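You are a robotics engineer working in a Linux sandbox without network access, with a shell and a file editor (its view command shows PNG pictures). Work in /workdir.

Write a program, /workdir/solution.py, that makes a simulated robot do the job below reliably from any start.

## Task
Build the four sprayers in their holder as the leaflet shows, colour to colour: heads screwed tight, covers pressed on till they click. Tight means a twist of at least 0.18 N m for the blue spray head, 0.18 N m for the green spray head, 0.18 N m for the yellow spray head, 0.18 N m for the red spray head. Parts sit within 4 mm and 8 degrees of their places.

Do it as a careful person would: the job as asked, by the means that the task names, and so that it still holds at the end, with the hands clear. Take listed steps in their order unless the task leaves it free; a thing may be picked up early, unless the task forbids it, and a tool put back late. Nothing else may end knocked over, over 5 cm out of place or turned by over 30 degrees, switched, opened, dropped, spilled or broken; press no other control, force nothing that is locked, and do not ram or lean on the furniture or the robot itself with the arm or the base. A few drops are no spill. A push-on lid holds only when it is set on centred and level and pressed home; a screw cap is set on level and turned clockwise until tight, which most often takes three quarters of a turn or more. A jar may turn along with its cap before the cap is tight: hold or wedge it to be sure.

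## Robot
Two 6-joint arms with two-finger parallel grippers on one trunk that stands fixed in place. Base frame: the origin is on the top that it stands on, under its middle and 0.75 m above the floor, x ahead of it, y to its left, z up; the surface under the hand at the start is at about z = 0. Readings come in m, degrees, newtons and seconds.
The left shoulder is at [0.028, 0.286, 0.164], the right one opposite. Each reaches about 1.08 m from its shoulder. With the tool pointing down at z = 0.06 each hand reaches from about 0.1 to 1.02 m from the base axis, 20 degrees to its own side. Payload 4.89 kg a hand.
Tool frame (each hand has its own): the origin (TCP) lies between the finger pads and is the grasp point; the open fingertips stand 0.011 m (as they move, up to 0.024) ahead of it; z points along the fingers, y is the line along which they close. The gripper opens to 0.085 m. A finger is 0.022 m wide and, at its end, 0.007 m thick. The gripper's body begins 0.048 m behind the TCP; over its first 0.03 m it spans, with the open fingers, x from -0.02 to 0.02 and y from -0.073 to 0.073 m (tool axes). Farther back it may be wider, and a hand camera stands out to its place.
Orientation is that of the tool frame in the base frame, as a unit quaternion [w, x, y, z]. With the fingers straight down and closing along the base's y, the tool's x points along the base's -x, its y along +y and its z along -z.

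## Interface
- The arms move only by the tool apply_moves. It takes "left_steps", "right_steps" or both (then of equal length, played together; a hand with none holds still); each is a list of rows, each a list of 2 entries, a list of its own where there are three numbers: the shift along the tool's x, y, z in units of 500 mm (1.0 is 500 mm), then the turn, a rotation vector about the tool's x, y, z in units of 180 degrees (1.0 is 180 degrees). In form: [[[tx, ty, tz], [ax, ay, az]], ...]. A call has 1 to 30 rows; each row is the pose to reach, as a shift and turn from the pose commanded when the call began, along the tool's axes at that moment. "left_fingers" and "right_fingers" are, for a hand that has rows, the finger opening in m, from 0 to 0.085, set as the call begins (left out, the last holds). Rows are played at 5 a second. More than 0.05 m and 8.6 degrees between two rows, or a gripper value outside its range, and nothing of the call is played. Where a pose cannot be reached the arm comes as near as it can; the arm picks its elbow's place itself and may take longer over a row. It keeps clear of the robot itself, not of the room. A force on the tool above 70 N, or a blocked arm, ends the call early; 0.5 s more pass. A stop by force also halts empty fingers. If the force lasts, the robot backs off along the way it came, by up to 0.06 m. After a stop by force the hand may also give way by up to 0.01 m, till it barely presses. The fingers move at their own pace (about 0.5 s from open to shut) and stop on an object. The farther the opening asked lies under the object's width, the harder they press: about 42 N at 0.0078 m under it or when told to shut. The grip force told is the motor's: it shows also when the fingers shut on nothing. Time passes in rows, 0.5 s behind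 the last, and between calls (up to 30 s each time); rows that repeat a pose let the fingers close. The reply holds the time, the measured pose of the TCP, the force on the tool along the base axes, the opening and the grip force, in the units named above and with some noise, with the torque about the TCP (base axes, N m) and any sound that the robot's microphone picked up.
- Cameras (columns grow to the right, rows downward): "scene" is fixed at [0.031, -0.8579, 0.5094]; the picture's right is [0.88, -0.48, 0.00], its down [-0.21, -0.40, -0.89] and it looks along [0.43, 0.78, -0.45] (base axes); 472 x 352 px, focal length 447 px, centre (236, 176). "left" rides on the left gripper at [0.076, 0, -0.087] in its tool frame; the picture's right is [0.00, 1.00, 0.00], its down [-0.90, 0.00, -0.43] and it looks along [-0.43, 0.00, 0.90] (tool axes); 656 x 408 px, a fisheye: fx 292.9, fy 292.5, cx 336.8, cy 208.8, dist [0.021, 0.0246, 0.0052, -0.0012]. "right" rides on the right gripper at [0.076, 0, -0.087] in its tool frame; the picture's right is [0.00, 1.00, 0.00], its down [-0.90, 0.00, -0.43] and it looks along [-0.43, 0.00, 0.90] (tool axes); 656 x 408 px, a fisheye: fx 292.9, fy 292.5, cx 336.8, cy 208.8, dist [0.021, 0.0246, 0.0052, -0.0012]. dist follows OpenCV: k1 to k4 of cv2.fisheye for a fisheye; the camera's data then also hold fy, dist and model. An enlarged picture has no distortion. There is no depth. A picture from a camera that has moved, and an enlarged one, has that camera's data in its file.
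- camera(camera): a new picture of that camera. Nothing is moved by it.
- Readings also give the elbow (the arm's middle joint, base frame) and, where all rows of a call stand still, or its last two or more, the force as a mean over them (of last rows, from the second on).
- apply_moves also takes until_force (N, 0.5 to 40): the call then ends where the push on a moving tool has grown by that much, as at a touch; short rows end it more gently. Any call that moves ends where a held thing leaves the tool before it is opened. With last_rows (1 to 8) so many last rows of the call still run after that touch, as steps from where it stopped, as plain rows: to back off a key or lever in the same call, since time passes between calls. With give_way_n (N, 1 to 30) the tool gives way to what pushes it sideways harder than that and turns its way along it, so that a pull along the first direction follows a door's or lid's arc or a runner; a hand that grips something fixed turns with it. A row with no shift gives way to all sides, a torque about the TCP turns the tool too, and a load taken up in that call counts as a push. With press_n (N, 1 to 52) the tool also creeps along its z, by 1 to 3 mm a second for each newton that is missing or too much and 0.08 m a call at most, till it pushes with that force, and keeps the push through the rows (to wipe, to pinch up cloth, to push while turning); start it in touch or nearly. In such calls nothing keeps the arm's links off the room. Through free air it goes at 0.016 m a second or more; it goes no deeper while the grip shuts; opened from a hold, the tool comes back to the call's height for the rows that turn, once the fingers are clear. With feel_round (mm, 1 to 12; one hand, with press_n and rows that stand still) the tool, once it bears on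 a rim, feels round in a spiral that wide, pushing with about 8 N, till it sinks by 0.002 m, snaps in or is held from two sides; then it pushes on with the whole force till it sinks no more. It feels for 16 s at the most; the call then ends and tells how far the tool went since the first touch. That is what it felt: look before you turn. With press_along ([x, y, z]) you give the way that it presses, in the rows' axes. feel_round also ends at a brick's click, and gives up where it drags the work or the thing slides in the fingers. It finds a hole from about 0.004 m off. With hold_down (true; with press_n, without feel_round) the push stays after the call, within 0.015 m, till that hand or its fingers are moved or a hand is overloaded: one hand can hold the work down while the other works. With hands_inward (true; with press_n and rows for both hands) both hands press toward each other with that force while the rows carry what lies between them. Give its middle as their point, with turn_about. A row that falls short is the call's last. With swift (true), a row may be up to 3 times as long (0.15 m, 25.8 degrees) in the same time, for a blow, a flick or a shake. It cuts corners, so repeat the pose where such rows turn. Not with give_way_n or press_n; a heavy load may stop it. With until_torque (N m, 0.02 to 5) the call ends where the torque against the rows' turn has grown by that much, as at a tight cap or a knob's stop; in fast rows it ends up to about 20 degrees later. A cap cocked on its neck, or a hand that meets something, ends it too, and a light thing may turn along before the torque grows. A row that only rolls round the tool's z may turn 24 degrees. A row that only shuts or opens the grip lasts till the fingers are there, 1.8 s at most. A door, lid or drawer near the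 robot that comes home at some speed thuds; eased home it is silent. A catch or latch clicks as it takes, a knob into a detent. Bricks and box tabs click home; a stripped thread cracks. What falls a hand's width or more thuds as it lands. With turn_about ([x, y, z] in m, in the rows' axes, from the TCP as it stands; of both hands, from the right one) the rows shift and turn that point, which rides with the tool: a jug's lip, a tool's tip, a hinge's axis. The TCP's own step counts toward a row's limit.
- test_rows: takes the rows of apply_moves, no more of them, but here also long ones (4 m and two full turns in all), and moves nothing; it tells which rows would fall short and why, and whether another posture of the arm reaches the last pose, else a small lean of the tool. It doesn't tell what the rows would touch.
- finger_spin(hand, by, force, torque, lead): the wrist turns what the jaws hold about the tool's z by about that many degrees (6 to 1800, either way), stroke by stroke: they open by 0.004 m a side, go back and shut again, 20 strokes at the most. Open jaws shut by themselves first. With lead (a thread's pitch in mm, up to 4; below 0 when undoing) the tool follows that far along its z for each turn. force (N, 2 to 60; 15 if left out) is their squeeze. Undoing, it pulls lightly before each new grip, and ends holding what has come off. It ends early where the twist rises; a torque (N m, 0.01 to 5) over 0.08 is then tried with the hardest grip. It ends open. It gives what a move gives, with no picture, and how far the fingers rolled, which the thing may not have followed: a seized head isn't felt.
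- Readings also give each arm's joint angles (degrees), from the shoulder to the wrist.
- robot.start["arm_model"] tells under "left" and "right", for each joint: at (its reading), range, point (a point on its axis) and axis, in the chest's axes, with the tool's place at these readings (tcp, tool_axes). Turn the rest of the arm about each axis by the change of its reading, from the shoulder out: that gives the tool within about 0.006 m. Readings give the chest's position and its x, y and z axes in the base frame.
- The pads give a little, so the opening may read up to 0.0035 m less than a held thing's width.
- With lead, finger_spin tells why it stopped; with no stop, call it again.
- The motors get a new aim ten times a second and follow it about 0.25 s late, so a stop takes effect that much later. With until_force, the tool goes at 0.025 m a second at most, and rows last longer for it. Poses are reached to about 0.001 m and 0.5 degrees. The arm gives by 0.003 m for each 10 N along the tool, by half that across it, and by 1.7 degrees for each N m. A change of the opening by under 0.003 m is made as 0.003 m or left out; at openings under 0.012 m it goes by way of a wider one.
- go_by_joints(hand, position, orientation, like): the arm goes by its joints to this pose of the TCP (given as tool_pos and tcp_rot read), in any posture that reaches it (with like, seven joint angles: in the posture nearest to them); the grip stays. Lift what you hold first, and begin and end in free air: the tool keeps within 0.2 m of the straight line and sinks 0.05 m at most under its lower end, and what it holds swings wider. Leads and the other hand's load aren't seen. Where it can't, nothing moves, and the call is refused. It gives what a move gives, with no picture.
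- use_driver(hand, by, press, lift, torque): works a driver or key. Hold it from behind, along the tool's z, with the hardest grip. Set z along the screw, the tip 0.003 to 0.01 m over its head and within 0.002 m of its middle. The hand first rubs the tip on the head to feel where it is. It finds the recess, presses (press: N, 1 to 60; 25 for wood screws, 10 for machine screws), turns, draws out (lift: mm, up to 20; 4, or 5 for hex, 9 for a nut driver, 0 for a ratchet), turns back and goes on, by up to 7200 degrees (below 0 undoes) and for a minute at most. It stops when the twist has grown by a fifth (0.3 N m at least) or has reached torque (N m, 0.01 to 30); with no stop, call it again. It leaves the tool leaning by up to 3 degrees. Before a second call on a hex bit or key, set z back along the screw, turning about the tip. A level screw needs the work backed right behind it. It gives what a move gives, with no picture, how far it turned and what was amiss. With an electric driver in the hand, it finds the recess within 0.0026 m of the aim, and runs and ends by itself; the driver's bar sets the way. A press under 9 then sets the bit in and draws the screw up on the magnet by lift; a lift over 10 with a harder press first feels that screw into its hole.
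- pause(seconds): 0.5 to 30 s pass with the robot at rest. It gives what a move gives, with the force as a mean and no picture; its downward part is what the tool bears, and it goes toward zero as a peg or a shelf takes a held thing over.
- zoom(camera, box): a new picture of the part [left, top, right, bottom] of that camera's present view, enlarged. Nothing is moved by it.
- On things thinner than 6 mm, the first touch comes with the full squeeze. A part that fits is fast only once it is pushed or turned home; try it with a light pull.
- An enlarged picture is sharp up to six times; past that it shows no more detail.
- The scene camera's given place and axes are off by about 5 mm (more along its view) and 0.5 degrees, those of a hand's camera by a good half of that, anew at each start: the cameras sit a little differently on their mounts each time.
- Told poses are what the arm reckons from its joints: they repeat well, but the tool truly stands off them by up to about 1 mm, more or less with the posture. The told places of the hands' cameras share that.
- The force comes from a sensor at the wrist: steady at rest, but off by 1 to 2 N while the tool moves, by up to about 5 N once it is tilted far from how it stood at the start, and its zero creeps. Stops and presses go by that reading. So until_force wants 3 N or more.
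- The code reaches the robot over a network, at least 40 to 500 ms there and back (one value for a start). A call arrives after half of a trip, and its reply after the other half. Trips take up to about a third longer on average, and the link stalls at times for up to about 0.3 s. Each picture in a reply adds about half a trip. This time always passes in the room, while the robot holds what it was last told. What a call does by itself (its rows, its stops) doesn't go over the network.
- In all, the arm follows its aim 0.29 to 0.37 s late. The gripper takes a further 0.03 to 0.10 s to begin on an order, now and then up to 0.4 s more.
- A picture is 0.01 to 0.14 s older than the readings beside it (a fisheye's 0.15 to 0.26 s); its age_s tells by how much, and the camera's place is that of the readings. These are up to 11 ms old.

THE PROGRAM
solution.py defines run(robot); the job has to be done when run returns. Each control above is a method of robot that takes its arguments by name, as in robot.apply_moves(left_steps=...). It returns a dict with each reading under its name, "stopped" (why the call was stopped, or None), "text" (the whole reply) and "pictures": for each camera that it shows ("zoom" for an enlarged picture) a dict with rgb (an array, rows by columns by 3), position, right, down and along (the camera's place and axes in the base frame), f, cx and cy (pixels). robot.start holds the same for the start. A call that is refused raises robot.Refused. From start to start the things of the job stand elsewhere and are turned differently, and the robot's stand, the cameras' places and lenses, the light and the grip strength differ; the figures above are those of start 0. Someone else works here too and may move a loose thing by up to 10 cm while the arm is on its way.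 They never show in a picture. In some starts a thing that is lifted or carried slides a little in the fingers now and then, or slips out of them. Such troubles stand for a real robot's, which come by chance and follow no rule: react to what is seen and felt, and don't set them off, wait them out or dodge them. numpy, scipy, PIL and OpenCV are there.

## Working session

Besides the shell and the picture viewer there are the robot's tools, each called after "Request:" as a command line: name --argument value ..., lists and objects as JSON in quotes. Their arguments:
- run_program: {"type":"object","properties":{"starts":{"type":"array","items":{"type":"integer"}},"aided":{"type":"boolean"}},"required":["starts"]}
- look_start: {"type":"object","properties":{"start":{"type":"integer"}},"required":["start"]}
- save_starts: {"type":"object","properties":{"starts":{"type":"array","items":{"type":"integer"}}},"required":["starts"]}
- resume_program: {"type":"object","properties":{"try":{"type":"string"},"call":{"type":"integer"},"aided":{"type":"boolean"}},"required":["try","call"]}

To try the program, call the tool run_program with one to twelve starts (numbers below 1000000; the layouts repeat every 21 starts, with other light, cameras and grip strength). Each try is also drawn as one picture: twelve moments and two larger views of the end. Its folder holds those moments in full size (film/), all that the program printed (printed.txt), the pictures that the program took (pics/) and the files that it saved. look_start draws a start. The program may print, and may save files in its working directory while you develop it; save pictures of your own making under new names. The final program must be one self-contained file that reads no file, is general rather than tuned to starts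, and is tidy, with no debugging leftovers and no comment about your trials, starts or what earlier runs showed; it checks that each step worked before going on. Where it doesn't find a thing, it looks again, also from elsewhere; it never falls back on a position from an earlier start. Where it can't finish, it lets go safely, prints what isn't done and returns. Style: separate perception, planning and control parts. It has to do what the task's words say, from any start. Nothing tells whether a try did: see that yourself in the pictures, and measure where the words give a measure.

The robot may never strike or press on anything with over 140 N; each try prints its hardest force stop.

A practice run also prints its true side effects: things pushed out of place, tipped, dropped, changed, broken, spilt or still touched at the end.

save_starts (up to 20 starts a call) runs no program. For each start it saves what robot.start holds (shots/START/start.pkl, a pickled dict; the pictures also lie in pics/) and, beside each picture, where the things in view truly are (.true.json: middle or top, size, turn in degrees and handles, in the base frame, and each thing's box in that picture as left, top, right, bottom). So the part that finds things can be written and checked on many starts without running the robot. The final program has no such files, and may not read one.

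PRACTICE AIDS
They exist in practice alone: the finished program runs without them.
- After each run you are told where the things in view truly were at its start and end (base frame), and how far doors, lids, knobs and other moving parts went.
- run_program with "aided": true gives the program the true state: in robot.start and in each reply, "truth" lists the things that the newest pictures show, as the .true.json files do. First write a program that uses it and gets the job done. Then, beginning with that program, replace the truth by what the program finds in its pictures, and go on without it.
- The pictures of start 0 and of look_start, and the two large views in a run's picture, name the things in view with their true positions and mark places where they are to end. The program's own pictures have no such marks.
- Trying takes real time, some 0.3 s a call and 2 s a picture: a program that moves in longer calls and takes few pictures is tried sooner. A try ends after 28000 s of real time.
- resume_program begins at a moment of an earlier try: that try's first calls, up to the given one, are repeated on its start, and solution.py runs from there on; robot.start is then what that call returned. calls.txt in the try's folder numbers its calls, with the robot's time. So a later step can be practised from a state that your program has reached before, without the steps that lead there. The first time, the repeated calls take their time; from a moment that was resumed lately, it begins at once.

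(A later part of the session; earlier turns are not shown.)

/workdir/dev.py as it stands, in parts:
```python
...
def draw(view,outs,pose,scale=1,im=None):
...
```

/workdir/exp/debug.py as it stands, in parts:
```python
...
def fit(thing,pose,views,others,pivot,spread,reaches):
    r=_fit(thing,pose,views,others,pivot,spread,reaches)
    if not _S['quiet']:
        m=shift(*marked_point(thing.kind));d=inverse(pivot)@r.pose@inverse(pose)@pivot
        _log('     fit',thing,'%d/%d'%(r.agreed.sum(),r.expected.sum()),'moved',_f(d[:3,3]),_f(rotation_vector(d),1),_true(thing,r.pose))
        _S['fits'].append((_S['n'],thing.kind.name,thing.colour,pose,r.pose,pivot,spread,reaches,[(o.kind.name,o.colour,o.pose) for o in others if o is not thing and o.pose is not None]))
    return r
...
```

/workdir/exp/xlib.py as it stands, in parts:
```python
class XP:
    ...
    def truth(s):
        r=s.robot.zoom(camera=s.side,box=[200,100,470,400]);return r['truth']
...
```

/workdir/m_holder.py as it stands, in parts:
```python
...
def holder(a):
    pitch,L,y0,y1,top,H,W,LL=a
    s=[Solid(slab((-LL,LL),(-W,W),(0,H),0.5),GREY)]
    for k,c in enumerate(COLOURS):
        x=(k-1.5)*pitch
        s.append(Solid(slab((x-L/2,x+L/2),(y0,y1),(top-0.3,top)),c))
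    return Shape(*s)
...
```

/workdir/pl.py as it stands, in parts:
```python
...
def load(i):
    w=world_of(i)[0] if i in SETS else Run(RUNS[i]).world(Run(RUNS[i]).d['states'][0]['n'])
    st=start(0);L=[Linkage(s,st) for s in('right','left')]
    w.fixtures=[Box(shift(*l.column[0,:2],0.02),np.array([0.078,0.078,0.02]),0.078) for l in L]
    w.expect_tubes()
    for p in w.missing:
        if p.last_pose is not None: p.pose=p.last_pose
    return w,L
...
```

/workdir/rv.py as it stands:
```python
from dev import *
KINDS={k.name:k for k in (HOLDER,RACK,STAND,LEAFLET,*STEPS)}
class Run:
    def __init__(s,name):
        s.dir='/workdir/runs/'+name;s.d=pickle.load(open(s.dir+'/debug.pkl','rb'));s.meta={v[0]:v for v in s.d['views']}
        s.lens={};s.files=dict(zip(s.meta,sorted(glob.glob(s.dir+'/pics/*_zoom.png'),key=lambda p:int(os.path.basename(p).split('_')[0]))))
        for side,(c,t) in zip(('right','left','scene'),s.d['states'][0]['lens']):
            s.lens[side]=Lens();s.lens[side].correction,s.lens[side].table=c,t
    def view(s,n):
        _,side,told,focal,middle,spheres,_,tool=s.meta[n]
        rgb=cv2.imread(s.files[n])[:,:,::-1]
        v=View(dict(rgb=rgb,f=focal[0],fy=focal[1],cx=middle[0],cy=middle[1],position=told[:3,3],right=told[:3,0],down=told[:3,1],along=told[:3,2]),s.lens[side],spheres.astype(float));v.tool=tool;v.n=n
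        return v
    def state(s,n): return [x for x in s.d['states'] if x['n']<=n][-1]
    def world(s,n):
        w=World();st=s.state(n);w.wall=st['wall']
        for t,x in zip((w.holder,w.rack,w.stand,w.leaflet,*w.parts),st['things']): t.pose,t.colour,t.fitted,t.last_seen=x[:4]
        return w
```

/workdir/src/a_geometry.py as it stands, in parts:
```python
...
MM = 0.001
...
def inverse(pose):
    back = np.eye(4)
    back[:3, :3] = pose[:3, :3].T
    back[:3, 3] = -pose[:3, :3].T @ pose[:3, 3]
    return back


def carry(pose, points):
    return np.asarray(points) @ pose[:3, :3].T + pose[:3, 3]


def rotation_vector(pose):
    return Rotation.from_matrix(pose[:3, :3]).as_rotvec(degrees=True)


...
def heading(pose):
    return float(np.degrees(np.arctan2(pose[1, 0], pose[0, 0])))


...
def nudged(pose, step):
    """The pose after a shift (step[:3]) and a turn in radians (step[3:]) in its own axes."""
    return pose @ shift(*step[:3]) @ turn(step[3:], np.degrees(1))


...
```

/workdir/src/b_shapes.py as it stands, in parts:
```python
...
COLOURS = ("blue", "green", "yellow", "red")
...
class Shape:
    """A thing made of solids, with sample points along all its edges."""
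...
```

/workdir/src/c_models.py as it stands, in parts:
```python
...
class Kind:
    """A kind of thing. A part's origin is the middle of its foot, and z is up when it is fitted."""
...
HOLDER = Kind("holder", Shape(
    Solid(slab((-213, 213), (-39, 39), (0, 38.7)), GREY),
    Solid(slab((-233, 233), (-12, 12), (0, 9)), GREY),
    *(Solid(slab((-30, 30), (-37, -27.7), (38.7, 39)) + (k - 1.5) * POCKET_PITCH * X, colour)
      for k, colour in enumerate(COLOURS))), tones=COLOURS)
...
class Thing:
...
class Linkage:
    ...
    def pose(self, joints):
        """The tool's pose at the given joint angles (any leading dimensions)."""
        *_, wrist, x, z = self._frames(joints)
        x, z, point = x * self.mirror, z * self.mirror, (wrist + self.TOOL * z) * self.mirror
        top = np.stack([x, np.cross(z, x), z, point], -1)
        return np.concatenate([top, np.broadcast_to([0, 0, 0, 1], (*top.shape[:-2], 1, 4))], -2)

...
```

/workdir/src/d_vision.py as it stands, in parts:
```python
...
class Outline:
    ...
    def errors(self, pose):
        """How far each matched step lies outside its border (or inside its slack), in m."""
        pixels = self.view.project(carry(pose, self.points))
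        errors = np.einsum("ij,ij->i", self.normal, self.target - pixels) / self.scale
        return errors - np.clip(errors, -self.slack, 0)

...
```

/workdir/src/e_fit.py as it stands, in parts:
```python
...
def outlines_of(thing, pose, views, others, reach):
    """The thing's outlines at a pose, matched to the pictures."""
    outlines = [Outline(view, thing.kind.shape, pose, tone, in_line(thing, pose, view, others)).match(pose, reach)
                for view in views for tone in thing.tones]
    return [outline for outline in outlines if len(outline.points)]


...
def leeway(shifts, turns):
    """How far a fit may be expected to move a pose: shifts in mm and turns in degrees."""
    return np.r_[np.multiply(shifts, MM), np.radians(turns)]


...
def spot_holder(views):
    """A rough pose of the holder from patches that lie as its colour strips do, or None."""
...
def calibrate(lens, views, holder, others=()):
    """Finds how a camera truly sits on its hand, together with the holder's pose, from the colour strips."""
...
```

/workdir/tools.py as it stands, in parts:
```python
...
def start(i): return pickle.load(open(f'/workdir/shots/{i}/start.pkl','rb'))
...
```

```bash
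cd /workdir; grep -n "class Lens" -A10 src/d_vision.py; grep -n "class Outline" -A95 src/d_vision.py; grep -c zoom runs/045_start55/log.txt; head -50 runs/045_start55/log.txt | grep -E "zoom|detect" | cut -c1-60 | tr '\n' ';'
```

```text
20:class Lens:
21-    """What is learnt about one hand camera: its true place on the mount and how it shows the table."""
22-
23-    def __init__(self):
24-        self.correction = np.eye(4)
25-        self.table = None
26-
27-
28-class View:
29-    """One picture with its camera."""
30-
146:class Outline:
147-    """The borders of a tone that a shape at a pose should show in a view.
148-
149-    A glossy face that is seen at a flat angle mirrors the table instead of showing its colour, so its
150-    border may lie anywhere across it: that is the border's slack.
151-    """
152-
153-    def __init__(self, view, shape, pose, tone, others=(), most=220):
154-        self.view, self.tone = view, tone
155-        eye = carry(inverse(pose), view.pose[:3, 3])
156-        sight = unit(shape.points - eye)
157-        one, other = (-np.einsum("ij,ij->i", normal, sight) for normal in (shape.one, shape.other))
158-        index = np.flatnonzero((one > 0) != (other > 0))
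159-        index = index[view.shows(view.project(carry(pose, shape.points[index])), 5)]
160-        if len(index) > most:
161-            run = np.cumsum(shape.lengths[index])
162-            index = index[np.unique(np.searchsorted(run, np.linspace(0, run[-1], most + 2)[1:-1]))]
163-        points, own = shape.points[index], shape.owners[index]
164-        distance = np.linalg.norm(points - eye, axis=1)
165-        side = unit(np.cross(shape.tangents[index], sight[index]))
166-        wanted = np.isin(shape.tones, (tone, OWN) if tone in COLOURS else (tone,))
167-        (depth_a, solid_a), (depth_b, solid_b) = (shape.cast(eye, unit(points + k * MM * side - eye)) for k in (-0.5, 0.5))
168-        keep = (wanted[solid_a] != wanted[solid_b]) & ((solid_a == own) | (solid_b == own))
169-        keep &= np.minimum(depth_a, depth_b) > distance - 6 * MM
170-        side *= np.where(wanted[solid_a], 1, -1)[:, None]
171-        inside = points - side * (2.5 * distance / view.focal[0])[:, None]
172-        keep[keep] = wanted[shape.cast(eye, unit(inside[keep] - eye))[1]]
173-        for thing in others:
174-            relative = inverse(thing.pose) @ pose
175-            for offset in (-MM, MM):
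176-                keep[keep] = ~thing.kind.shape.blocks(carry(relative, eye), carry(relative, (points + offset * side)[keep]))
177-        index = index[keep]
178-        self.points, self.tangents, self.outward = points[keep], shape.tangents[index], side[keep]
179-        shown = np.maximum(one, other)[index]
180-        width = np.linalg.norm(np.where((one > 0)[:, None], shape.one, shape.other)[index], axis=1)
181-        self.slack = shown * (shape.glossy[own[keep]] & (shown > MM) & (shown < 0.6 * width))
182-
183-    def match(self, pose, reach):
184-        """Looks across each border, up to reach, for the step in the picture. Sets found, target and normal."""
185-        view = self.view
186-        pixels = view.project(carry(pose, self.points))
187-        along = unit(view.project(carry(pose, self.points + 0.1 * MM * self.tangents)) - pixels)
188-        outward = view.project(carry(pose, self.points + 0.1 * MM * self.outward)) - pixels
189-        self.normal = along[:, ::-1] * [1, -1]
190-        rate = np.einsum("ij,ij->i", self.normal, outward) / (0.1 * MM)
191-        self.normal *= np.where(rate < 0, -1, 1)[:, None]
192-        self.scale = np.maximum(np.abs(rate), 1.0)
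193-        self.found, self.target = np.zeros(len(pixels), bool), pixels
194-        if not len(pixels):
195-            return self
196-        span = int(np.clip((reach + self.slack.max() / 2) * np.median(self.scale), 3, 90))
197-        pixels = pixels - self.normal * (self.slack * self.scale / 2)[:, None]
198-        offsets = np.arange(-span - 4, span + 5)
199-        line = pixels[:, None] + offsets[:, None] * self.normal[:, None]
200-        profile = sum(view.sample(self.tone, line + k * along[:, None]) for k in (-1, 0, 1)) / 3
201-        member = membership(self.tone, profile, lenience=0.6 * (self.tone in COLOURS))
202-        count = 2 * span + 1
203-        step = sum(member[:, 4 - k:4 - k + count] - member[:, 4 + k:4 + k + count] for k in (1, 2, 3)) / 3
204-        best = (step * (1 - 0.5 * np.abs(offsets[4:-4]) / span)).argmax(1)
205-        rows = np.arange(len(best))
206-        window = profile[rows[:, None], best[:, None] + np.arange(9)]
207-        inner, outer = window[:, :3].max(1, keepdims=True), window[:, 7:].mean(1, keepdims=True)
208-        inner = np.minimum(inner, outer + 0.9)
209-        share = np.clip((window - outer) / np.maximum(inner - outer, 1e-3), 0, 1)
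210-        share[:, :2] = 1
211-        place = offsets[best] + np.clip(2 * share - 0.5, 0, 1).sum(1) - 0.5
212-        self.target = pixels + place[:, None] * self.normal
213-        self.found = (step[rows, best] > 0.3) & view.shows(self.target)
214-        return self
215-
216-    def errors(self, pose):
217-        """How far each matched step lies outside its border (or inside its slack), in m."""
218-        pixels = self.view.project(carry(pose, self.points))
219-        errors = np.einsum("ij,ij->i", self.normal, self.target - pixels) / self.scale
220-        return errors - np.clip(errors, -self.slack, 0)
221-
222-    def slopes(self, pose):
223-        """How the borders move outward with a step of the pose (see nudged)."""
224-        pixels = self.view.project(carry(pose, self.points))
225-        moved = self.view.project(carry(pose, self.points + 1e-5 * np.eye(3)[:, None])) - pixels
226-        linear = np.einsum("kij,ij->ik", moved, self.normal) / (1e-5 * self.scale[:, None])
227-        return np.c_[linear, np.cross(self.points, linear)]
228-
229-
230-def tukey(errors, width):
231-    return np.clip(1 - (errors / width) ** 2, 0, 1) ** 2
105
  #4 zoom right;  #5 zoom right;  #7 zoom right;  #8 zoom right;  #10 zoom right;  #11 zoom right;  #13 zoom right;  #14 zoom right;  #16 zoom right;  #19 zoom right;  #22 zoom left;  #23 zoom left;  #25 zoom left;  #26 zoom left;  #28 zoom left;  #29 zoom left;  #31 zoom left;  #32 zoom left;  #34 zoom left;  #37 zoom left;   detect 20 views: head stand [320 406 12] t0, tube rack [3;  #39 zoom right;  #41 zoom right;   detect 2 views: dip tube [217 -232 84] t0, dip tube [217 ;
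```

```bash
cd /workdir; cat > t.py <<'E'
from rv import *
from scipy.optimize import least_squares
for name in sorted(glob.glob('runs/045_start*')):
  R=Run(name[5:]);w=R.world(R.d['states'][0]['n'])
  for side in 'right','left':
    ns=[n for n in R.meta if R.meta[n][1]==side][:10];views=[R.view(n) for n in ns]
    h=w.holder;outs=outlines_of(h,h.pose,views,(),1.5*MM)
    def res(x,k):
        corr=nudged(R.lens[side].correction,x[:6]);hp=nudged(h.pose,np.r_[x[6:8],0,0,0,x[8]]);r=[]
        for o in outs:
            v=o.view;l=carry(inverse(v.told@corr),carry(hp,o.points));rad=np.hypot(l[:,0],l[:,1]);th=np.arctan2(rad,l[:,2])
            th2=th*(1+x[9]*(k>0)+x[10]*th**2*(k>1));px=v.middle+v.focal*l[:,:2]/rad[:,None]*np.tan(th2)[:,None]
            e=np.einsum('ij,ij->i',o.normal,o.target-px)/o.scale-x[11]*(k>2 or k<0)/o.scale
            r.append((e/(0.15*MM+0.5/o.scale))[o.found])
        return np.r_[np.concatenate(r),x[9:]*0.01]
    s=''
    for k in 0,1,2,3:
        f=least_squares(res,np.zeros(12),args=(k,),loss='soft_l1',x_scale=np.r_[[1e-3]*11,1])
        s+=' | c %.0f z %.1f'%(f.cost,(R.lens[side].correction[2,3]+f.x[2])*1000)+(' a %.1f%%'%(f.x[9]*100) if k else '')+(' b %.1f%%'%(f.x[10]*100) if k>1 else '')+(' e %.2f'%f.x[11] if k>2 else '')
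    print(name[14:],side[0],sum(o.found.sum() for o in outs),s)
E
OMP_NUM_THREADS=1 python t.py
```

```text
26 r 292  | c 27 z 4.9 | c 27 z 5.4 a -0.1% | c 26 z 6.0 a -0.4% b 0.2% | c 26 z 6.0 a -0.4% b 0.2% e 0.01
26 l 282  | c 29 z 4.3 | c 29 z 4.1 a 0.0% | c 29 z 5.0 a -0.2% b 0.2% | c 28 z 4.9 a -0.2% b 0.1% e 0.03
27 r 291  | c 32 z 3.5 | c 32 z 3.7 a -0.0% | c 32 z 3.9 a -0.1% b 0.1% | c 31 z 3.9 a -0.1% b 0.1% e -0.02
27 l 281  | c 46 z -5.2 | c 46 z -5.7 a 0.1% | c 45 z -5.0 a -0.2% b 0.2% | c 44 z -5.0 a -0.1% b 0.2% e 0.04
29 r 287  | c 35 z 1.7 | c 35 z 1.5 a 0.1% | c 33 z 2.2 a -0.2% b 0.2% | c 33 z 2.2 a -0.2% b 0.2% e 0.01
29 l 285  | c 33 z 0.9 | c 33 z 0.5 a 0.1% | c 33 z 0.5 a 0.1% b -0.0% | c 32 z 0.4 a 0.1% b -0.0% e 0.06
30 r 291  | c 57 z 2.1 | c 47 z 4.9 a -0.7% | c 46 z 4.3 a -0.4% b -0.2% | c 46 z 4.3 a -0.4% b -0.2% e -0.01
30 l 283  | c 32 z 2.8 | c 32 z 2.3 a 0.1% | c 31 z 2.8 a -0.1% b 0.1% | c 31 z 2.7 a -0.1% b 0.1% e 0.02
33 r 278  | c 30 z 5.6 | c 30 z 5.3 a 0.1% | c 30 z 5.4 a 0.0% b 0.0% | c 30 z 5.3 a 0.0% b 0.0% e 0.02
33 l 281  | c 31 z -1.4 | c 31 z -1.4 a -0.0% | c 30 z -1.0 a -0.1% b 0.1% | c 30 z -1.0 a -0.1% b 0.1% e 0.03
49 r 279  | c 21 z 7.5 | c 21 z 7.1 a 0.1% | c 21 z 7.2 a 0.0% b 0.0% | c 20 z 7.3 a 0.0% b 0.1% e -0.04
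49 l 282  | c 23 z -0.0 | c 23 z 0.2 a -0.0% | c 23 z 0.2 a -0.1% b 0.0% | c 23 z 0.2 a -0.1% b 0.0% e 0.03
55 r 280  | c 75 z -4.2 | c 75 z -4.2 a 0.0% | c 74 z -3.2 a -0.3% b 0.2% | c 73 z -3.3 a -0.3% b 0.2% e 0.07
55 l 288  | c 31 z 4.8 | c 31 z 4.6 a 0.1% | c 31 z 4.4 a 0.1% b -0.0% | c 30 z 4.4 a 0.1% b -0.1% e 0.06
56 r 291  | c 32 z -3.0 | c 32 z -3.0 a -0.0% | c 31 z -2.5 a -0.2% b 0.2% | c 31 z -2.5 a -0.2% b 0.2% e -0.01
56 l 282  | c 29 z 1.0 | c 29 z 1.2 a -0.0% | c 29 z 1.0 a 0.1% b -0.1% | c 29 z 0.9 a 0.1% b -0.1% e 0.02
57 r 272  | c 34 z 0.4 | c 34 z 0.5 a -0.0% | c 34 z 0.9 a -0.2% b 0.1% | c 33 z 0.9 a -0.2% b 0.1% e -0.02
57 l 265  | c 32 z -0.8 | c 32 z -0.6 a -0.0% | c 28 z -1.6 a 0.3% b -0.3% | c 28 z -1.6 a 0.3% b -0.3% e 0.02
58 r 281  | c 26 z 3.0 | c 25 z 2.5 a 0.1% | c 25 z 2.4 a 0.2% b -0.0% | c 25 z 2.4 a 0.2% b -0.0% e -0.03
58 l 278  | c 32 z -5.5 | c 32 z -5.8 a 0.1% | c 32 z -5.5 a -0.0% b 0.1% | c 32 z -5.6 a -0.0% b 0.1% e 0.03
59 r 298  | c 29 z 1.8 | c 29 z 1.6 a 0.1% | c 28 z 2.1 a -0.2% b 0.2% | c 28 z 2.2 a -0.2% b 0.2% e -0.04
59 l 282  | c 34 z -0.8 | c 34 z -1.3 a 0.1% | c 33 z -1.9 a 0.3% b -0.1% | c 33 z -1.9 a 0.3% b -0.1% e 0.03
60 r 281  | c 41 z -4.4 | c 41 z -4.8 a 0.1% | c 41 z -4.9 a 0.1% b -0.0% | c 41 z -4.9 a 0.1% b -0.0% e 0.02
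60 l 292  | c 31 z 2.3 | c 31 z 2.1 a 0.1% | c 31 z 1.6 a 0.3% b -0.1% | c 30 z 1.6 a 0.3% b -0.1% e 0.02
```

```bash
cd /workdir; cat > t.py <<'E'
from rv import *
R=Run('045_start55');w=R.world(R.d['states'][0]['n']);side='right'
ns=[n for n in R.meta if R.meta[n][1]==side][:10];views=[R.view(n) for n in ns];h=w.holder
print(h.pose[:3,3]*1000,heading(h.pose))
for v in views:
    outs=outlines_of(h,h.pose,[v],(),3*MM)
    print(v.n,np.round(v.told[:3,3]*1000),[(o.tone[0],int(o.found.sum()),len(o.found),'%.2f'%(np.median(o.errors(h.pose)[o.found])*1000 if o.found.any() else 0),'%.2f'%(np.std(o.errors(h.pose)[o.found])*1000 if o.found.any() else 0)) for o in outs])
ims=[]
for v in views[-2:]: ims.append(draw(v,outlines_of(h,h.pose,[v],(),3*MM),h.pose))
cv2.imwrite('m.png',np.hstack(ims)[:,:,::-1])
E
OMP_NUM_THREADS=1 python t.py; head -24 runs/045_start55/log.txt | cut -c1-110
```

```text
[294.4857  81.2218   0.151 ] -89.92654168369145
4 [ 440. -156.  507.] []
5 [ 440. -156.  507.] [('b', 8, 8, '0.06', '0.45'), ('g', 13, 13, '0.59', '0.63'), ('y', 13, 13, '0.64', '0.97'), ('r', 13, 13, '0.68', '1.06')]
7 [ 373. -320.  507.] []
8 [ 373. -320.  507.] [('b', 12, 12, '0.38', '0.64'), ('g', 12, 12, '-0.17', '0.73'), ('y', 12, 12, '-0.03', '0.97'), ('r', 10, 11, '0.16', '0.78')]
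10 [ 380. -153.  496.] [('y', 11, 11, '0.76', '1.08'), ('r', 30, 30, '0.02', '1.22')]
11 [ 380. -153.  496.] []
13 [ 444. -231.  490.] [('b', 12, 12, '0.30', '0.47'), ('g', 13, 13, '-0.38', '0.55'), ('y', 12, 12, '0.63', '1.14'), ('r', 12, 12, '0.04', '0.81')]
14 [ 444. -231.  490.] []
16 [296. 166. 317.] [('b', 14, 14, '0.33', '0.32'), ('g', 14, 14, '-0.09', '0.69'), ('y', 14, 14, '-0.21', '1.19'), ('r', 7, 8, '-0.25', '1.18')]
19 [297.  93. 317.] [('b', 16, 16, '0.48', '0.61'), ('g', 16, 16, '0.37', '0.49'), ('y', 16, 16, '-0.64', '0.81')]
  #1 t2 r 3  [554.0 -87.0 450.1] yaw -0.1 F [-0.3 0.1 -0.3] Tz -0.01 w 85.1 0 q 21   
  #2 t3 l 3  [516.8 463.8 449.7] yaw -0.0 F [0.0 0.3 -0.2] Tz -0.01 w 85.1 0 q -22   
  #3 t7 r 14  [439.7 -79.9 419.8] yaw 90.0 F [0.0 -0.1 0.0] Tz 0.00 w 85.1 0 q -63   
  #4 zoom right
  #5 zoom right
  #6 t12 r 14  [449.7 -320.8 419.5] yaw -0.0 F [-0.2 0.4 -0.5] Tz 0.01 w 85.1 0 q -5   
  #7 zoom right
  #8 zoom right
  #9 t18 r 14  [380.0 -240.5 420.0] yaw -90.0 F [-0.2 -0.3 -0.1] Tz -0.01 w 85.1 0 q 103   
  #10 zoom right
  #11 zoom right
  #12 t22 r 10  [360.2 -270.1 420.4] yaw -155.3 F [-0.8 -0.4 -0.5] Tz 0.00 w 85.1 0 q 162   
  #13 zoom right
  #14 zoom right
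  #15 t28 r 12  [295.8 89.0 230.1] yaw -89.7 F [-0.2 -0.2 -0.2] Tz 0.00 w 85.1 0 q 141   
  #16 zoom right
  #17 t34 r 22  [297.1 162.4 231.5] yaw 75.2 F [0.0 -0.3 -0.4] Tz 0.00 w 85.1 0 q -20   
  #18 t36 r 3  [296.4 169.4 230.5] yaw 90.2 F [-0.1 -0.8 0.1] Tz 0.00 w 85.1 0 q -34   
  #19 zoom right
  #20 t41 r 12  [183.6 -106.6 486.9] yaw 45.1 F [-0.3 -0.2 0.0] Tz 0.00 w 85.1 0 q 0   
  #21 t45 l 13  [440.0 80.4 419.9] yaw -90.2 F [0.6 0.4 0.0] Tz 0.01 w 85.1 0 q -63   
  #22 zoom left
  #23 zoom left
  #24 t50 l 14  [449.6 320.2 419.8] yaw 0.0 F [0.3 -0.3 0.4] Tz 0.01 w 85.1 0 q -5   
```

View /workdir/m.png

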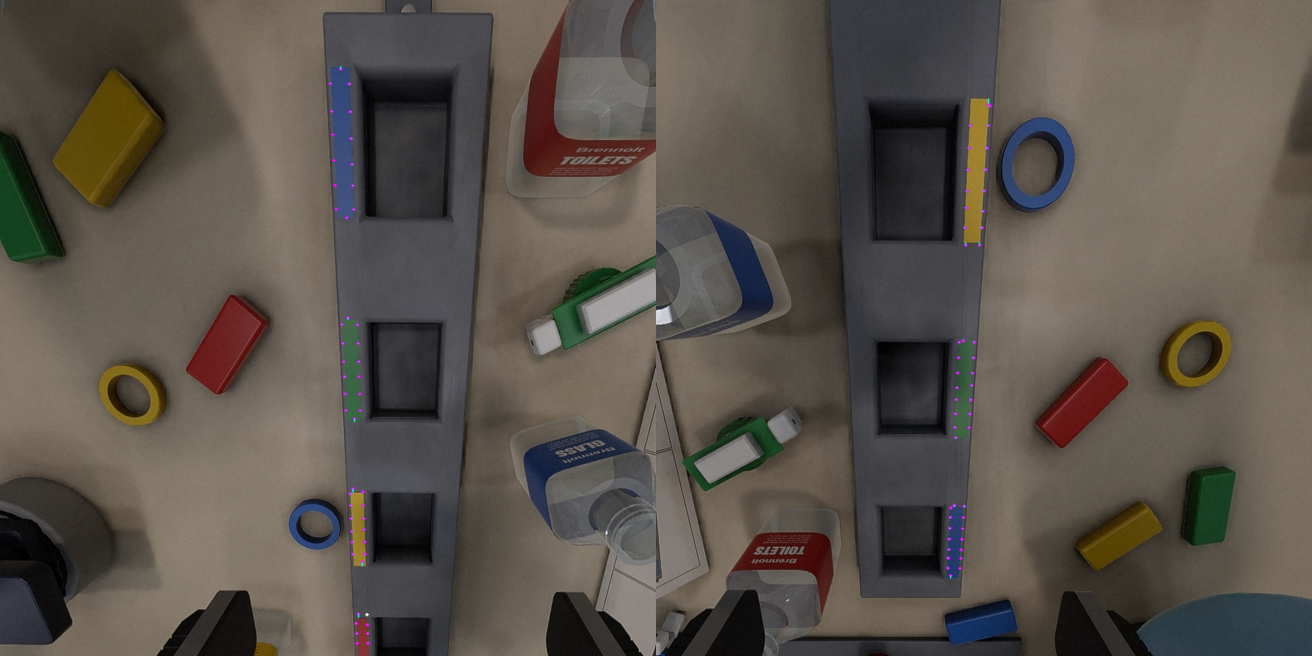

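```bash
cd /workdir; grep -n "class Shape" -A32 src/b_shapes.py | head -60; cat > t.py <<'E'
from rv import *
R=Run('045_start55');w=R.world(R.d['states'][0]['n']);side='right'
ns=[n for n in R.meta if R.meta[n][1]==side][:10];views=[R.view(n) for n in ns];h=w.holder
for v in views:
    outs=outlines_of(h,h.pose,[v],(),6*MM)
    print(v.n,[(o.tone[0],np.round(o.errors(h.pose)[np.abs(o.outward[:,0])>0.5]*1000,1).tolist()) for o in outs])
E
OMP_NUM_THREADS=1 python t.py
```

```text
96:class Shape:
97-    """A thing made of solids, with sample points along all its edges."""
98-
99-    def __init__(self, *solids, spacing=1.5 * MM):
100-        self.solids = solids
101-        self.opaque = [solid for solid in solids if solid.tone != CLEAR]
102-        self.corners = np.concatenate([solid.hull.corners for solid in solids])
103-        self.centre = (self.corners.min(0) + self.corners.max(0)) / 2
104-        self.radius = np.linalg.norm(self.corners - self.centre, axis=1).max()
105-        self.tones = np.array([solid.tone for solid in self.opaque] + [""])
106-        self.glossy = np.array([solid.tone == OWN and not solid.sleeve for solid in self.opaque])
107-        samples = []
108-        for index, solid in enumerate(self.opaque):
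109-            start, end, one, other = solid.edges()
110-            length = np.linalg.norm(end - start, axis=1)
111-            count = np.maximum(1, np.round(length / spacing)).astype(int)
112-            edge = np.repeat(np.arange(len(count)), count)
113-            share = np.concatenate([(np.arange(n) + 0.5) / n for n in count])[:, None]
114-            samples.append((start[edge] + share * (end - start)[edge], unit(end - start)[edge], one[edge],
115-                            other[edge], (length / count)[edge], np.full(len(edge), index)))
116-        self.points, self.tangents, self.one, self.other, self.lengths, self.owners = map(np.concatenate, zip(*samples))
117-
118-    def blocks(self, origin, points):
119-        """Which of some points lie behind the shape or within it."""
120-        distance = np.linalg.norm(points - origin, axis=1)
121-        rays = (points - origin) / distance[:, None]
122-        hidden = np.linalg.norm(np.cross(self.centre - origin, rays), axis=1) < self.radius
123-        if hidden.any():
124-            hidden[hidden] = np.min([solid.depth(origin, rays[hidden]) for solid in self.solids], axis=0) < distance[hidden] + MM
125-        return hidden
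126-
127-    def cast(self, origin, rays):
128-        """Depth of the first hit along each ray and the index of the solid that is hit (-1 for none)."""
4 []
5 [('b', [0.1]), ('g', [0.9, -0.2]), ('y', [1.5, -0.9]), ('r', [2.6])]
7 []
8 [('b', [1.5, -1.3]), ('g', [1.6, -1.5]), ('y', [2.2, -1.7]), ('r', [2.6])]
10 [('y', [1.9, 1.4]), ('r', [2.9, 2.8, -2.4, -2.3])]
11 []
13 [('b', [1.4, -0.8]), ('g', [0.9, -1.4]), ('y', [2.2, -1.5]), ('r', [2.5])]
14 []
16 [('b', [0.3, 0.8]), ('g', [-1.1, 1.9]), ('y', [-2.5, 3.1]), ('r', [-3.2])]
19 [('b', [-1.3, 2.0]), ('g', [0.4, 0.6]), ('y', [-1.1, -1.2, 1.9])]
```

```bash
cd /workdir; cat > t.py <<'E'
from rv import *
STRIPS=Kind("strips",Shape(*HOLDER.shape.solids[2:]),tones=COLOURS)
for name in sorted(glob.glob('runs/045_start*')):
  R=Run(name[5:]);out=''
  for kind in HOLDER,STRIPS:
    h=Thing(kind)
    for side in 'right','left':
      R.lens[side].correction=np.eye(4)
      ns=[n for n in R.meta if R.meta[n][1]==side][:10];views=[R.view(n) for n in ns]
      if h.pose is None: h.pose=spot_holder(views[:8])
      a=calibrate(R.lens[side],views[:8],h);z=R.lens[side].correction[2,3];b=calibrate(R.lens[side],views,h)
      e=np.concatenate([o.errors(h.pose)[o.found] for o in outlines_of(h,h.pose,views,(),4*MM)])
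      out+=' | %.2f %.2f z %.1f %.1f y %.1f rms %.2f'%(a,b,z*1000,R.lens[side].correction[2,3]*1000,h.pose[1,3]*1000,np.std(e)*1000)
    out+=' |'
  print(name[14:],out)
E
OMP_NUM_THREADS=1 python t.py
```

```text
26  | 1.00 1.00 z 4.9 4.9 y -70.2 rms 0.25 | 0.99 1.00 z 5.7 4.6 y -69.7 rms 0.28 | | 1.00 1.00 z 5.0 5.0 y -70.3 rms 0.26 | 1.00 1.00 z 4.7 4.4 y -69.7 rms 0.28 |
27  | 1.00 1.00 z 3.4 3.6 y -70.3 rms 0.28 | 0.99 1.00 z -4.4 -5.1 y -69.9 rms 0.41 | | 1.00 1.00 z 3.7 3.7 y -70.4 rms 0.28 | 1.00 1.00 z -4.5 -5.2 y -70.0 rms 0.38 |
29  | 1.00 1.00 z 2.4 1.7 y -19.7 rms 0.30 | 1.00 1.00 z 1.7 0.9 y -19.2 rms 0.30 | | 1.00 1.00 z 2.5 1.8 y -19.7 rms 0.31 | 1.00 1.00 z 1.7 0.9 y -19.3 rms 0.30 |
30  | 0.99 0.99 z 1.0 2.1 y -69.1 rms 0.43 | 1.00 1.00 z 3.8 2.8 y -69.7 rms 0.30 | | 1.00 0.99 z 1.6 2.0 y -69.1 rms 0.44 | 1.00 1.00 z 3.5 2.8 y -69.8 rms 0.30 |
33  | 1.00 1.00 z 6.4 5.7 y -20.0 rms 0.27 | 1.00 1.00 z -1.0 -1.4 y -19.9 rms 0.29 | | 1.00 1.00 z 6.3 5.8 y -20.1 rms 0.28 | 1.00 1.00 z -1.0 -1.4 y -19.9 rms 0.29 |
49  | 1.00 1.00 z 7.6 7.5 y -19.3 rms 0.24 | 1.00 1.00 z 0.4 -0.0 y -19.9 rms 0.25 | | 1.00 1.00 z 7.7 7.5 y -19.3 rms 0.25 | 1.00 1.00 z 0.7 0.1 y -19.8 rms 0.26 |
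55  | 0.99 0.95 z -2.9 -4.3 y 79.1 rms 0.56 | 0.98 0.99 z 5.0 4.7 y 81.2 rms 0.37 | | 0.98 0.96 z -3.2 -4.4 y 79.2 rms 0.56 | 0.98 0.99 z 5.0 4.7 y 81.2 rms 0.38 |
56  | 0.98 0.99 z -3.3 -3.1 y -70.2 rms 0.27 | 1.00 1.00 z 0.8 1.0 y -69.4 rms 0.28 | | 0.98 0.99 z -3.4 -3.0 y -70.3 rms 0.29 | 1.00 1.00 z 0.6 1.0 y -69.5 rms 0.29 |
57  | 0.99 0.99 z 1.0 0.4 y -20.8 rms 0.27 | 1.00 1.00 z -0.3 -0.8 y -20.1 rms 0.29 | | 0.99 0.99 z 1.3 0.4 y -20.8 rms 0.28 | 1.00 1.00 z -0.5 -0.7 y -20.1 rms 0.30 |
58  | 1.00 1.00 z 3.6 3.0 y -20.2 rms 0.24 | 1.00 1.00 z -4.8 -5.5 y -19.7 rms 0.29 | | 1.00 1.00 z 3.7 3.1 y -20.2 rms 0.25 | 1.00 1.00 z -4.9 -5.5 y -19.8 rms 0.30 |
59  | 1.00 1.00 z 2.8 1.9 y -69.3 rms 0.27 | 1.00 1.00 z -0.1 -0.8 y -68.9 rms 0.31 | | 1.00 1.00 z 2.6 2.0 y -69.4 rms 0.27 | 1.00 1.00 z -0.2 -0.9 y -68.9 rms 0.32 |
60  | 0.98 0.99 z -3.9 -4.4 y -19.9 rms 0.42 | 1.00 1.00 z 3.0 2.3 y -20.0 rms 0.30 | | 0.98 0.99 z -4.3 -4.5 y -19.9 rms 0.40 | 1.00 1.00 z 2.9 2.5 y -20.1 rms 0.31 |
```

```bash
cd /workdir; cat > t.py <<'E'
from rv import *
STRIPS=Kind("strips",Shape(*HOLDER.shape.solids[2:]),tones=COLOURS)
for name,side in ('045_start55','right'),('045_start55','left'),('045_start30','right'),('045_start60','right'):
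  R=Run(name);w=R.world(R.d['states'][0]['n']);h=Thing(STRIPS,pose=w.holder.pose)
  ns=[n for n in R.meta if R.meta[n][1]==side][:10];views=[R.view(n) for n in ns]
  print(name,side,np.round(h.pose[:3,3]*1000,1),[t['centre'] for t in truth(int(name[-2:])%21) if 'hold' in t['name']][:1])
  for v in views:
    r=fit(h,h.pose,[v],(),h.pose,leeway((5,5,10),(0.01,0.01,2)),(6,3,1.5))
    if r.expected[0]>40:
        d=inverse(h.pose)@r.pose;e=np.concatenate([o.errors(r.pose)[o.found] for o in outlines_of(h,r.pose,[v],(),3*MM)])
        print('  ',v.n,np.round(v.told[:3,3]*1000),r.agreed,r.expected,np.round((r.pose-h.pose)[:3,3]*1000,1),'%.2f'%rotation_vector(d)[2],'rms %.2f'%(e.std()*1000),json.load(open(R.files[v.n][:-4]+'.json'))['age_s'])
E
OMP_NUM_THREADS=1 python t.py
```

```text
045_start55 right [294.5  81.2   0.2] []
   5 [ 440. -156.  507.] [211] [219] [ 1.9 -2.7  3.2] 0.04 rms 0.49 0.19
   8 [ 373. -320.  507.] [219] [219] [ 0.7 -3.5  1.2] 0.01 rms 0.19 0.191
   10 [ 380. -153.  496.] [133] [133] [ 1.7 -2.9  2.6] -0.07 rms 0.14 0.187
   13 [ 444. -231.  490.] [210] [214] [ 1.  -3.1  1.5] 0.06 rms 0.37 0.209
   16 [296. 166. 317.] [220] [220] [ 0.9 -0.9  4.2] 0.03 rms 0.13 0.195
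   19 [297.  93. 317.] [220] [220] [ 1.  -0.5  4.2] 0.08 rms 0.19 0.188
045_start55 left [294.5  81.2   0.2] []
   22 [440. 157. 507.] [210] [220] [0.3 0.1 0.6] 0.01 rms 0.58 0.215
   25 [373. 321. 507.] [220] [220] [0.2 0.1 0.7] 0.01 rms 0.20 0.209
   29 [380. 153. 495.] [220] [220] [-0.   0.2  0.4] 0.07 rms 0.23 0.207
   32 [444. 232. 489.] [211] [219] [0.3 0.5 0.5] 0.01 rms 0.51 0.193
   34 [294.  95. 316.] [220] [220] [-0.  -0.1 -0.2] -0.02 rms 0.17 0.187
   37 [294. 169. 317.] [220] [220] [-0.1 -0.1 -0.1] -0.06 rms 0.13 0.197
045_start30 right [345.3 -69.7   0.2] []
   5 [ 441. -156.  508.] [220] [220] [-0.2 -0.6  0.5] 0.15 rms 0.31 0.18
   8 [ 375. -320.  507.] [220] [220] [0.5 0.3 2.5] -0.14 rms 0.26 0.179
   10 [ 381. -152.  496.] [220] [220] [-0.3  1.   0.6] 0.25 rms 0.16 0.178
   13 [ 445. -230.  490.] [220] [220] [-0.1  0.2  0.4] 0.27 rms 0.25 0.182
   16 [345.  17. 318.] [220] [220] [-0.2  0.9 -0.6] 0.20 rms 0.19 0.172
   19 [345. -55. 318.] [220] [220] [-0.2  0.5 -0.4] 0.17 rms 0.22 0.182
045_start60 right [345.5 -20.    0.1] []
   5 [ 440. -156.  507.] [215] [220] [-0.7 -0.4  1. ] -0.28 rms 0.59 0.173
   8 [ 374. -319.  507.] [218] [220] [-0.7 -0.9  1. ] -0.18 rms 0.34 0.183
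   10 [ 380. -152.  495.] [212] [212] [-0.9 -0.1  1. ] -0.28 rms 0.19 0.153
   13 [ 445. -231.  489.] [212] [220] [-0.5 -0.9  0.9] -0.21 rms 0.43 0.177
   16 [344.  66. 318.] [220] [220] [-0.8  0.4  0.5] -0.28 rms 0.17 0.154
   19 [344.  -6. 318.] [220] [220] [-0.9  0.4  0.3] -0.28 rms 0.22 0.178
```

```bash
cd /workdir; cat > t.py <<'E'
from rv import *
from scipy.optimize import least_squares
STRIPS=Kind("strips",Shape(*HOLDER.shape.solids[2:]),tones=COLOURS)
for name,side in ('045_start55','right'),('045_start55','left'),('045_start30','right'):
    R=Run(name);w=R.world(R.d['states'][0]['n']);h=Thing(STRIPS,pose=w.holder.pose)
    ns=[n for n in R.meta if R.meta[n][1]==side][:10];views=[R.view(n) for n in ns];outs=[]
    for v in views:
        r=fit(h,h.pose,[v],(),h.pose,leeway((5,5,10),(0.01,0.01,2)),(6,3,1.5))
        if r.expected[0]>40: outs+=outlines_of(h,r.pose,[v],(),1.5*MM)
    def res(x,free):
        x=x*free
        corr=nudged(np.eye(4),x[:6]);hp=nudged(h.pose,x[6:12]);r=[]
        for o in outs:
            v=o.view;l=carry(inverse(v.told@corr),carry(hp,o.points*(1+x[12])));px=v.middle+v.focal*l[:,:2]/l[:,2:]
            e=np.einsum('ij,ij->i',o.normal,o.target-px)/o.scale
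            r.append((e/(0.15*MM+0.5/o.scale))[o.found])
        return np.r_[np.concatenate(r),x*0.01]
    for label,free in ('plain',[1]*8+[0,0,0,1,0]),('z',[1]*9+[0,0,1,0]),('all',[1]*12+[0]),('size',[1]*8+[0,0,0,1,1]):
        f=least_squares(res,np.zeros(13),args=(np.array(free),),loss='soft_l1',x_scale=1e-3);x=f.x*free
        print(name,side,label,'%.0f'%f.cost,np.round(x[:3]*1000,1),np.round(np.degrees(x[3:6]),2),np.round(x[6:9]*1000,1),np.round(np.degrees(x[9:12]),2),'%.2f%%'%(x[12]*100))
E
OMP_NUM_THREADS=1 python t.py
```

```text
045_start55 right plain 309 [ 0.5  1.2 -4.3] [ 0.2  -0.07 -0.34] [1.8 0.5 0. ] [0.   0.   0.05] 0.00%
045_start55 right z 303 [ 0.5  2.4 -6.3] [ 0.2  -0.06 -0.36] [1.8 0.5 2.3] [-0.    0.    0.07] 0.00%
045_start55 right all 293 [ 0.5  2.5 -6.1] [ 0.22 -0.06 -0.35] [ 1.6 -1.2  0.6] [-2.48  0.21  0.02] 0.00%
045_start55 right size 215 [ 0.6  1.2 -5.2] [ 0.14 -0.09 -0.35] [1.2 0.7 0. ] [-0.   -0.    0.05] 0.88%
045_start55 left plain 147 [ 0.8 -0.   4.8] [0.12 0.07 0.03] [0. 0. 0.] [0. 0. 0.] 0.00%
045_start55 left z 146 [ 0.8 -0.4  5.8] [ 0.15  0.09 -0.  ] [ 0.   0.  -1.1] [-0.    0.    0.04] 0.00%
045_start55 left all 141 [ 0.8 -0.4  5.9] [ 0.15  0.09 -0.01] [ 0.  -2.8 -3.4] [-4.13  0.04  0.04] 0.00%
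045_start55 left size 147 [ 0.8 -0.   4.6] [0.11 0.07 0.03] [0.1 0.  0. ] [ 0.   -0.    0.01] 0.07%
045_start30 right plain 290 [-3.5 -0.2  2.2] [ 0.02  0.17 -0.21] [-0.6 -0.2  0. ] [0.   0.   0.16] 0.00%
045_start30 right z 289 [-3.5  0.1  1.3] [-0.01  0.18 -0.22] [-0.6 -0.2  1. ] [-0.    0.    0.17] 0.00%
045_start30 right all 283 [-3.4  0.1  1.3] [-0.01  0.17 -0.23] [-0.7  0.2  1.1] [0.55 0.25 0.13] 0.00%
045_start30 right size 290 [-3.5 -0.2  2.3] [ 0.03  0.17 -0.21] [-0.6 -0.2 -0. ] [-0.   -0.    0.16] -0.03%
```

```bash
cd /workdir; cat > t.py <<'E'
from rv import *
from scipy.optimize import least_squares
STRIPS=Kind("strips",Shape(*HOLDER.shape.solids[2:]),tones=COLOURS)
for name,side in ('045_start55','right'),('045_start30','right'),('045_start60','right'),('045_start27','left'):
    R=Run(name);w=R.world(R.d['states'][0]['n']);h=Thing(STRIPS,pose=w.holder.pose)
    ns=[n for n in R.meta if R.meta[n][1]==side][:10];views=[R.view(n) for n in ns];outs=[]
    for v in views:
        r=fit(h,h.pose,[v],(),h.pose,leeway((5,5,10),(0.01,0.01,2)),(6,3,1.5))
        if r.expected[0]>40: outs+=outlines_of(h,r.pose,[v],(),1.5*MM)
    def res(x,free,per=False):
        x=x*free
        corr=nudged(np.eye(4),x[:6]);hp=nudged(h.pose,np.r_[x[6:8],0,0,0,x[8]]);r=[]
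        for o in outs:
            v=o.view;l=carry(inverse(v.told@corr),carry(hp,o.points));rad=np.hypot(l[:,0],l[:,1]);th=np.arctan2(rad,l[:,2])
            eq=l[:,:2]/rad[:,None]*(th*(1+x[9]+x[10]*th**2))[:,None]*[1,1+x[11]]+x[12:14]
            th=np.linalg.norm(eq,axis=1)[:,None];px=v.middle+v.focal*eq/th*np.tan(th)
            e=np.einsum('ij,ij->i',o.normal,o.target-px)/o.scale
            r.append((e/(0.15*MM+0.5/o.scale))[o.found])
        if per: return [(o.view.n,o.tone[0],round(float(np.sqrt((q**2).mean())),1)) for o,q in zip(outs,r) if len(q)]
        return np.r_[np.concatenate(r),x*0.01]
    for label,free in ('plain',[0]*5),('f',[1,0,0,0,0]),('fk',[1,1,0,0,0]),('all',[1]*5):
        free=np.array([1]*9+free)
        f=least_squares(res,np.zeros(14),args=(free,),loss='soft_l1',x_scale=1e-3);x=f.x*free
        print(name,side,label,'%.0f'%f.cost,np.round(x[:3]*1000,1),np.round(np.degrees(x[3:6]),2),np.round(x[6:8]*1000,1),np.round(x[9:]*100,2))
    if '55' in name: print(res(f.x,free,True))
E
OMP_NUM_THREADS=1 python t.py
```

```text
045_start55 right plain 309 [ 0.5  1.2 -4.3] [ 0.2  -0.07 -0.34] [1.8 0.5] [0. 0. 0. 0. 0.]
045_start55 right f 309 [ 0.5  1.2 -4.2] [ 0.19 -0.07 -0.33] [1.8 0.5] [-0.03  0.    0.    0.    0.  ]
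045_start55 right fk 304 [ 0.6  1.4 -3. ] [ 0.21 -0.09 -0.33] [1.7 0.5] [-0.36  0.19  0.    0.    0.  ]
045_start55 right all 261 [ 0.7 -0.2 -1.8] [ 0.24  0.08 -0.29] [1.4 0.6] [-0.69  0.21  0.37  0.33 -0.19]
[(5, 'b', 0.4), (5, 'g', 0.2), (5, 'y', 1.3), (5, 'r', 0.8), (8, 'b', 0.6), (8, 'g', 0.3), (8, 'y', 0.5), (8, 'r', 0.9), (10, 'y', 1.4), (10, 'r', 1.1), (13, 'b', 0.8), (13, 'g', 0.3), (13, 'y', 1.1), (13, 'r', 0.5), (16, 'b', 1.4), (16, 'g', 0.6), (16, 'y', 0.3), (16, 'r', 0.9), (19, 'b', 1.3), (19, 'g', 0.8), (19, 'y', 0.3)]
045_start30 right plain 290 [-3.5 -0.2  2.2] [ 0.02  0.17 -0.21] [-0.6 -0.2] [0. 0. 0. 0. 0.]
045_start30 right f 239 [-3.2 -1.9  5.1] [-0.25  0.12 -0.19] [-0.7 -0.1] [-0.76  0.    0.    0.    0.  ]
045_start30 right fk 231 [-3.3 -1.7  4.3] [-0.2   0.14 -0.19] [-0.6 -0.1] [-0.4  -0.28  0.    0.    0.  ]
045_start30 right all 161 [-3.3  0.4  0.5] [-0.94 -0.07 -0.28] [-0.5 -0.2] [ 0.04  0.08  0.32 -0.38  1.71]
045_start60 right plain 201 [ 4.  -0.8 -4.5] [ 0.11  0.26 -0.02] [-0.1 -0.9] [0. 0. 0. 0. 0.]
045_start60 right f 200 [ 3.9 -0.7 -4.7] [ 0.12  0.27 -0.02] [-0.1 -0.9] [0.05 0.   0.   0.   0.  ]
045_start60 right fk 200 [ 4.  -0.7 -4.6] [ 0.12  0.26 -0.02] [-0.1 -0.9] [0.02 0.02 0.   0.   0.  ]
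045_start60 right all 198 [ 4.  -0.8 -4.5] [ 0.17  0.1  -0.05] [-0.1 -0.9] [-0.03  0.02  0.04 -0.28 -0.09]
045_start27 left plain 198 [-2.2 -0.  -5.2] [-0.04 -0.15 -0.13] [-0. -0.] [0. 0. 0. 0. 0.]
045_start27 left f 198 [-2.2  0.1 -5.5] [-0.01 -0.16 -0.13] [-0. -0.] [0.06 0.   0.   0.   0.  ]
045_start27 left fk 195 [-2.3  0.  -4.7] [-0.03 -0.14 -0.13] [ 0. -0.] [-0.22  0.17  0.    0.    0.  ]
045_start27 left all 170 [-2.3 -0.4 -4.4] [ 0.07  0.06 -0.11] [ 0.1 -0. ] [-0.35  0.18  0.22  0.32 -0.14]
```

```bash
cd /workdir; for s in 55 30; do grep -A12 "^-- pick .* neck ring" runs/045_start$s/log.txt | grep -E "pick|force=5|fingers=0 " | cut -c1-135; done; python - <<'E'
import pickle,glob
for f in sorted(glob.glob('shots/*/start.pkl'))[:30:6]:
    s=pickle.load(open(f,'rb'));print(f,s['chest position'],s['arm_model']['right']['point'][0])
E
```

```text
-- pick red neck ring [326 -328 5] left cost 0.7 slant 0 w 41 open 61 release 61 to [294.7 -83.2 122.1]
  #107 t285 l 5 force=5 [324.4 -325.1 25.5] yaw 80.0 F [0.2 0.3 0.7] Tz 0.01 w 61.6 0 q 141   
  #108 t287 l 1 fingers=0 [323.7 -325.2 25.7] yaw 80.2 F [0.3 0.1 0.8] Tz 0.01 w 39.9 45 q 141   
-- pick yellow neck ring [101 115 6] right cost 0.7 slant 0 w 41 open 61 release 61 to [294.6 26.4 122.2]
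-- pick green neck ring [49 -193 5] left cost 2.2 slant 10 w 41 open 61 release 61 to [294.4 136.0 122.2]
  #141 t364 l 6 force=5 [45.7 -192.4 24.7] yaw 36.1 F [0.2 0.4 0.3] Tz 0.01 w 61.9 0 q 119   
  #142 t366 l 1 fingers=0 [45.8 -192.8 25.1] yaw 36.1 F [-0.1 0.2 0.4] Tz 0.00 w 39.9 45 q 119   
-- pick blue neck ring [224 14 5] right cost 3.0 slant 10 w 41 open 61 release 61 to [294.3 245.6 122.2]
  #158 t410 r 6 force=5 [223.7 13.9 24.9] yaw -21.2 F [1.0 -0.4 0.1] Tz 0.02 w 61.6 0 q 79   
  #159 t413 r 1 fingers=0 [223.6 13.9 25.0] yaw -21.2 F [0.9 0.0 0.0] Tz 0.00 w 39.9 44 q 79   
-- pick red neck ring [470 -445 6] right cost 2.0 slant 0 w 41 open 61 release 61 to [345.6 -234.1 122.2]
  #106 t225 r 5 force=5 [469.6 -444.5 25.5] yaw -133.7 F [0.2 0.1 0.6] Tz 0.00 w 61.2 0 q 111   
  #107 t226 r 1 fingers=0 [469.8 -444.5 25.5] yaw -133.7 F [0.2 0.0 0.1] Tz 0.00 w 41.7 32 q 111   
-- pick yellow neck ring [221 -256 6] left cost 0.7 slant 0 w 41 open 61 release 61 to [345.4 -124.5 122.2]
  #122 t257 l 5 force=5 [221.6 -256.6 25.8] yaw 78.9 F [0.6 0.4 0.6] Tz 0.01 w 61.2 0 q 144   
  #123 t259 l 1 fingers=0 [221.7 -256.7 26.0] yaw 78.9 F [0.8 0.4 0.8] Tz -0.02 w 41.7 32 q 144   
-- pick green neck ring [468 -205 6] left cost 0.7 slant 0 w 41 open 61 release 61 to [345.2 -14.9 122.2]
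  #139 t285 l 5 force=5 [468.1 -206.2 25.0] yaw 83.5 F [0.3 0.2 0.5] Tz 0.01 w 61.6 0 q 130   
  #140 t286 l 1 fingers=0 [468.2 -206.3 25.2] yaw 83.5 F [0.3 0.4 0.4] Tz 0.00 w 41.0 32 q 130   
-- pick blue neck ring [259 -155 6] left cost 0.9 slant 0 w 41 open 61 release 61 to [345.0 94.7 122.2]
  #154 t310 l 5 force=5 [259.3 -156.4 25.7] yaw 52.5 F [0.5 0.4 0.6] Tz 0.00 w 61.6 0 q 111   
  #155 t312 l 1 fingers=0 [259.3 -156.4 25.8] yaw 52.5 F [0.5 0.4 0.7] Tz -0.01 w 40.2 32 q 111   
shots/0/start.pkl [-0.0001, 0.0001, 0.1639] [0.06, -0.42, 0.0]
shots/14/start.pkl [0.0003, 0.0001, 0.164] [0.06, -0.42, 0.0]
shots/2/start.pkl [-0.0001, 0.0, 0.164] [0.06, -0.42, 0.0]
shots/8/start.pkl [0.0, 0.0001, 0.1641] [0.06, -0.42, 0.0]
```

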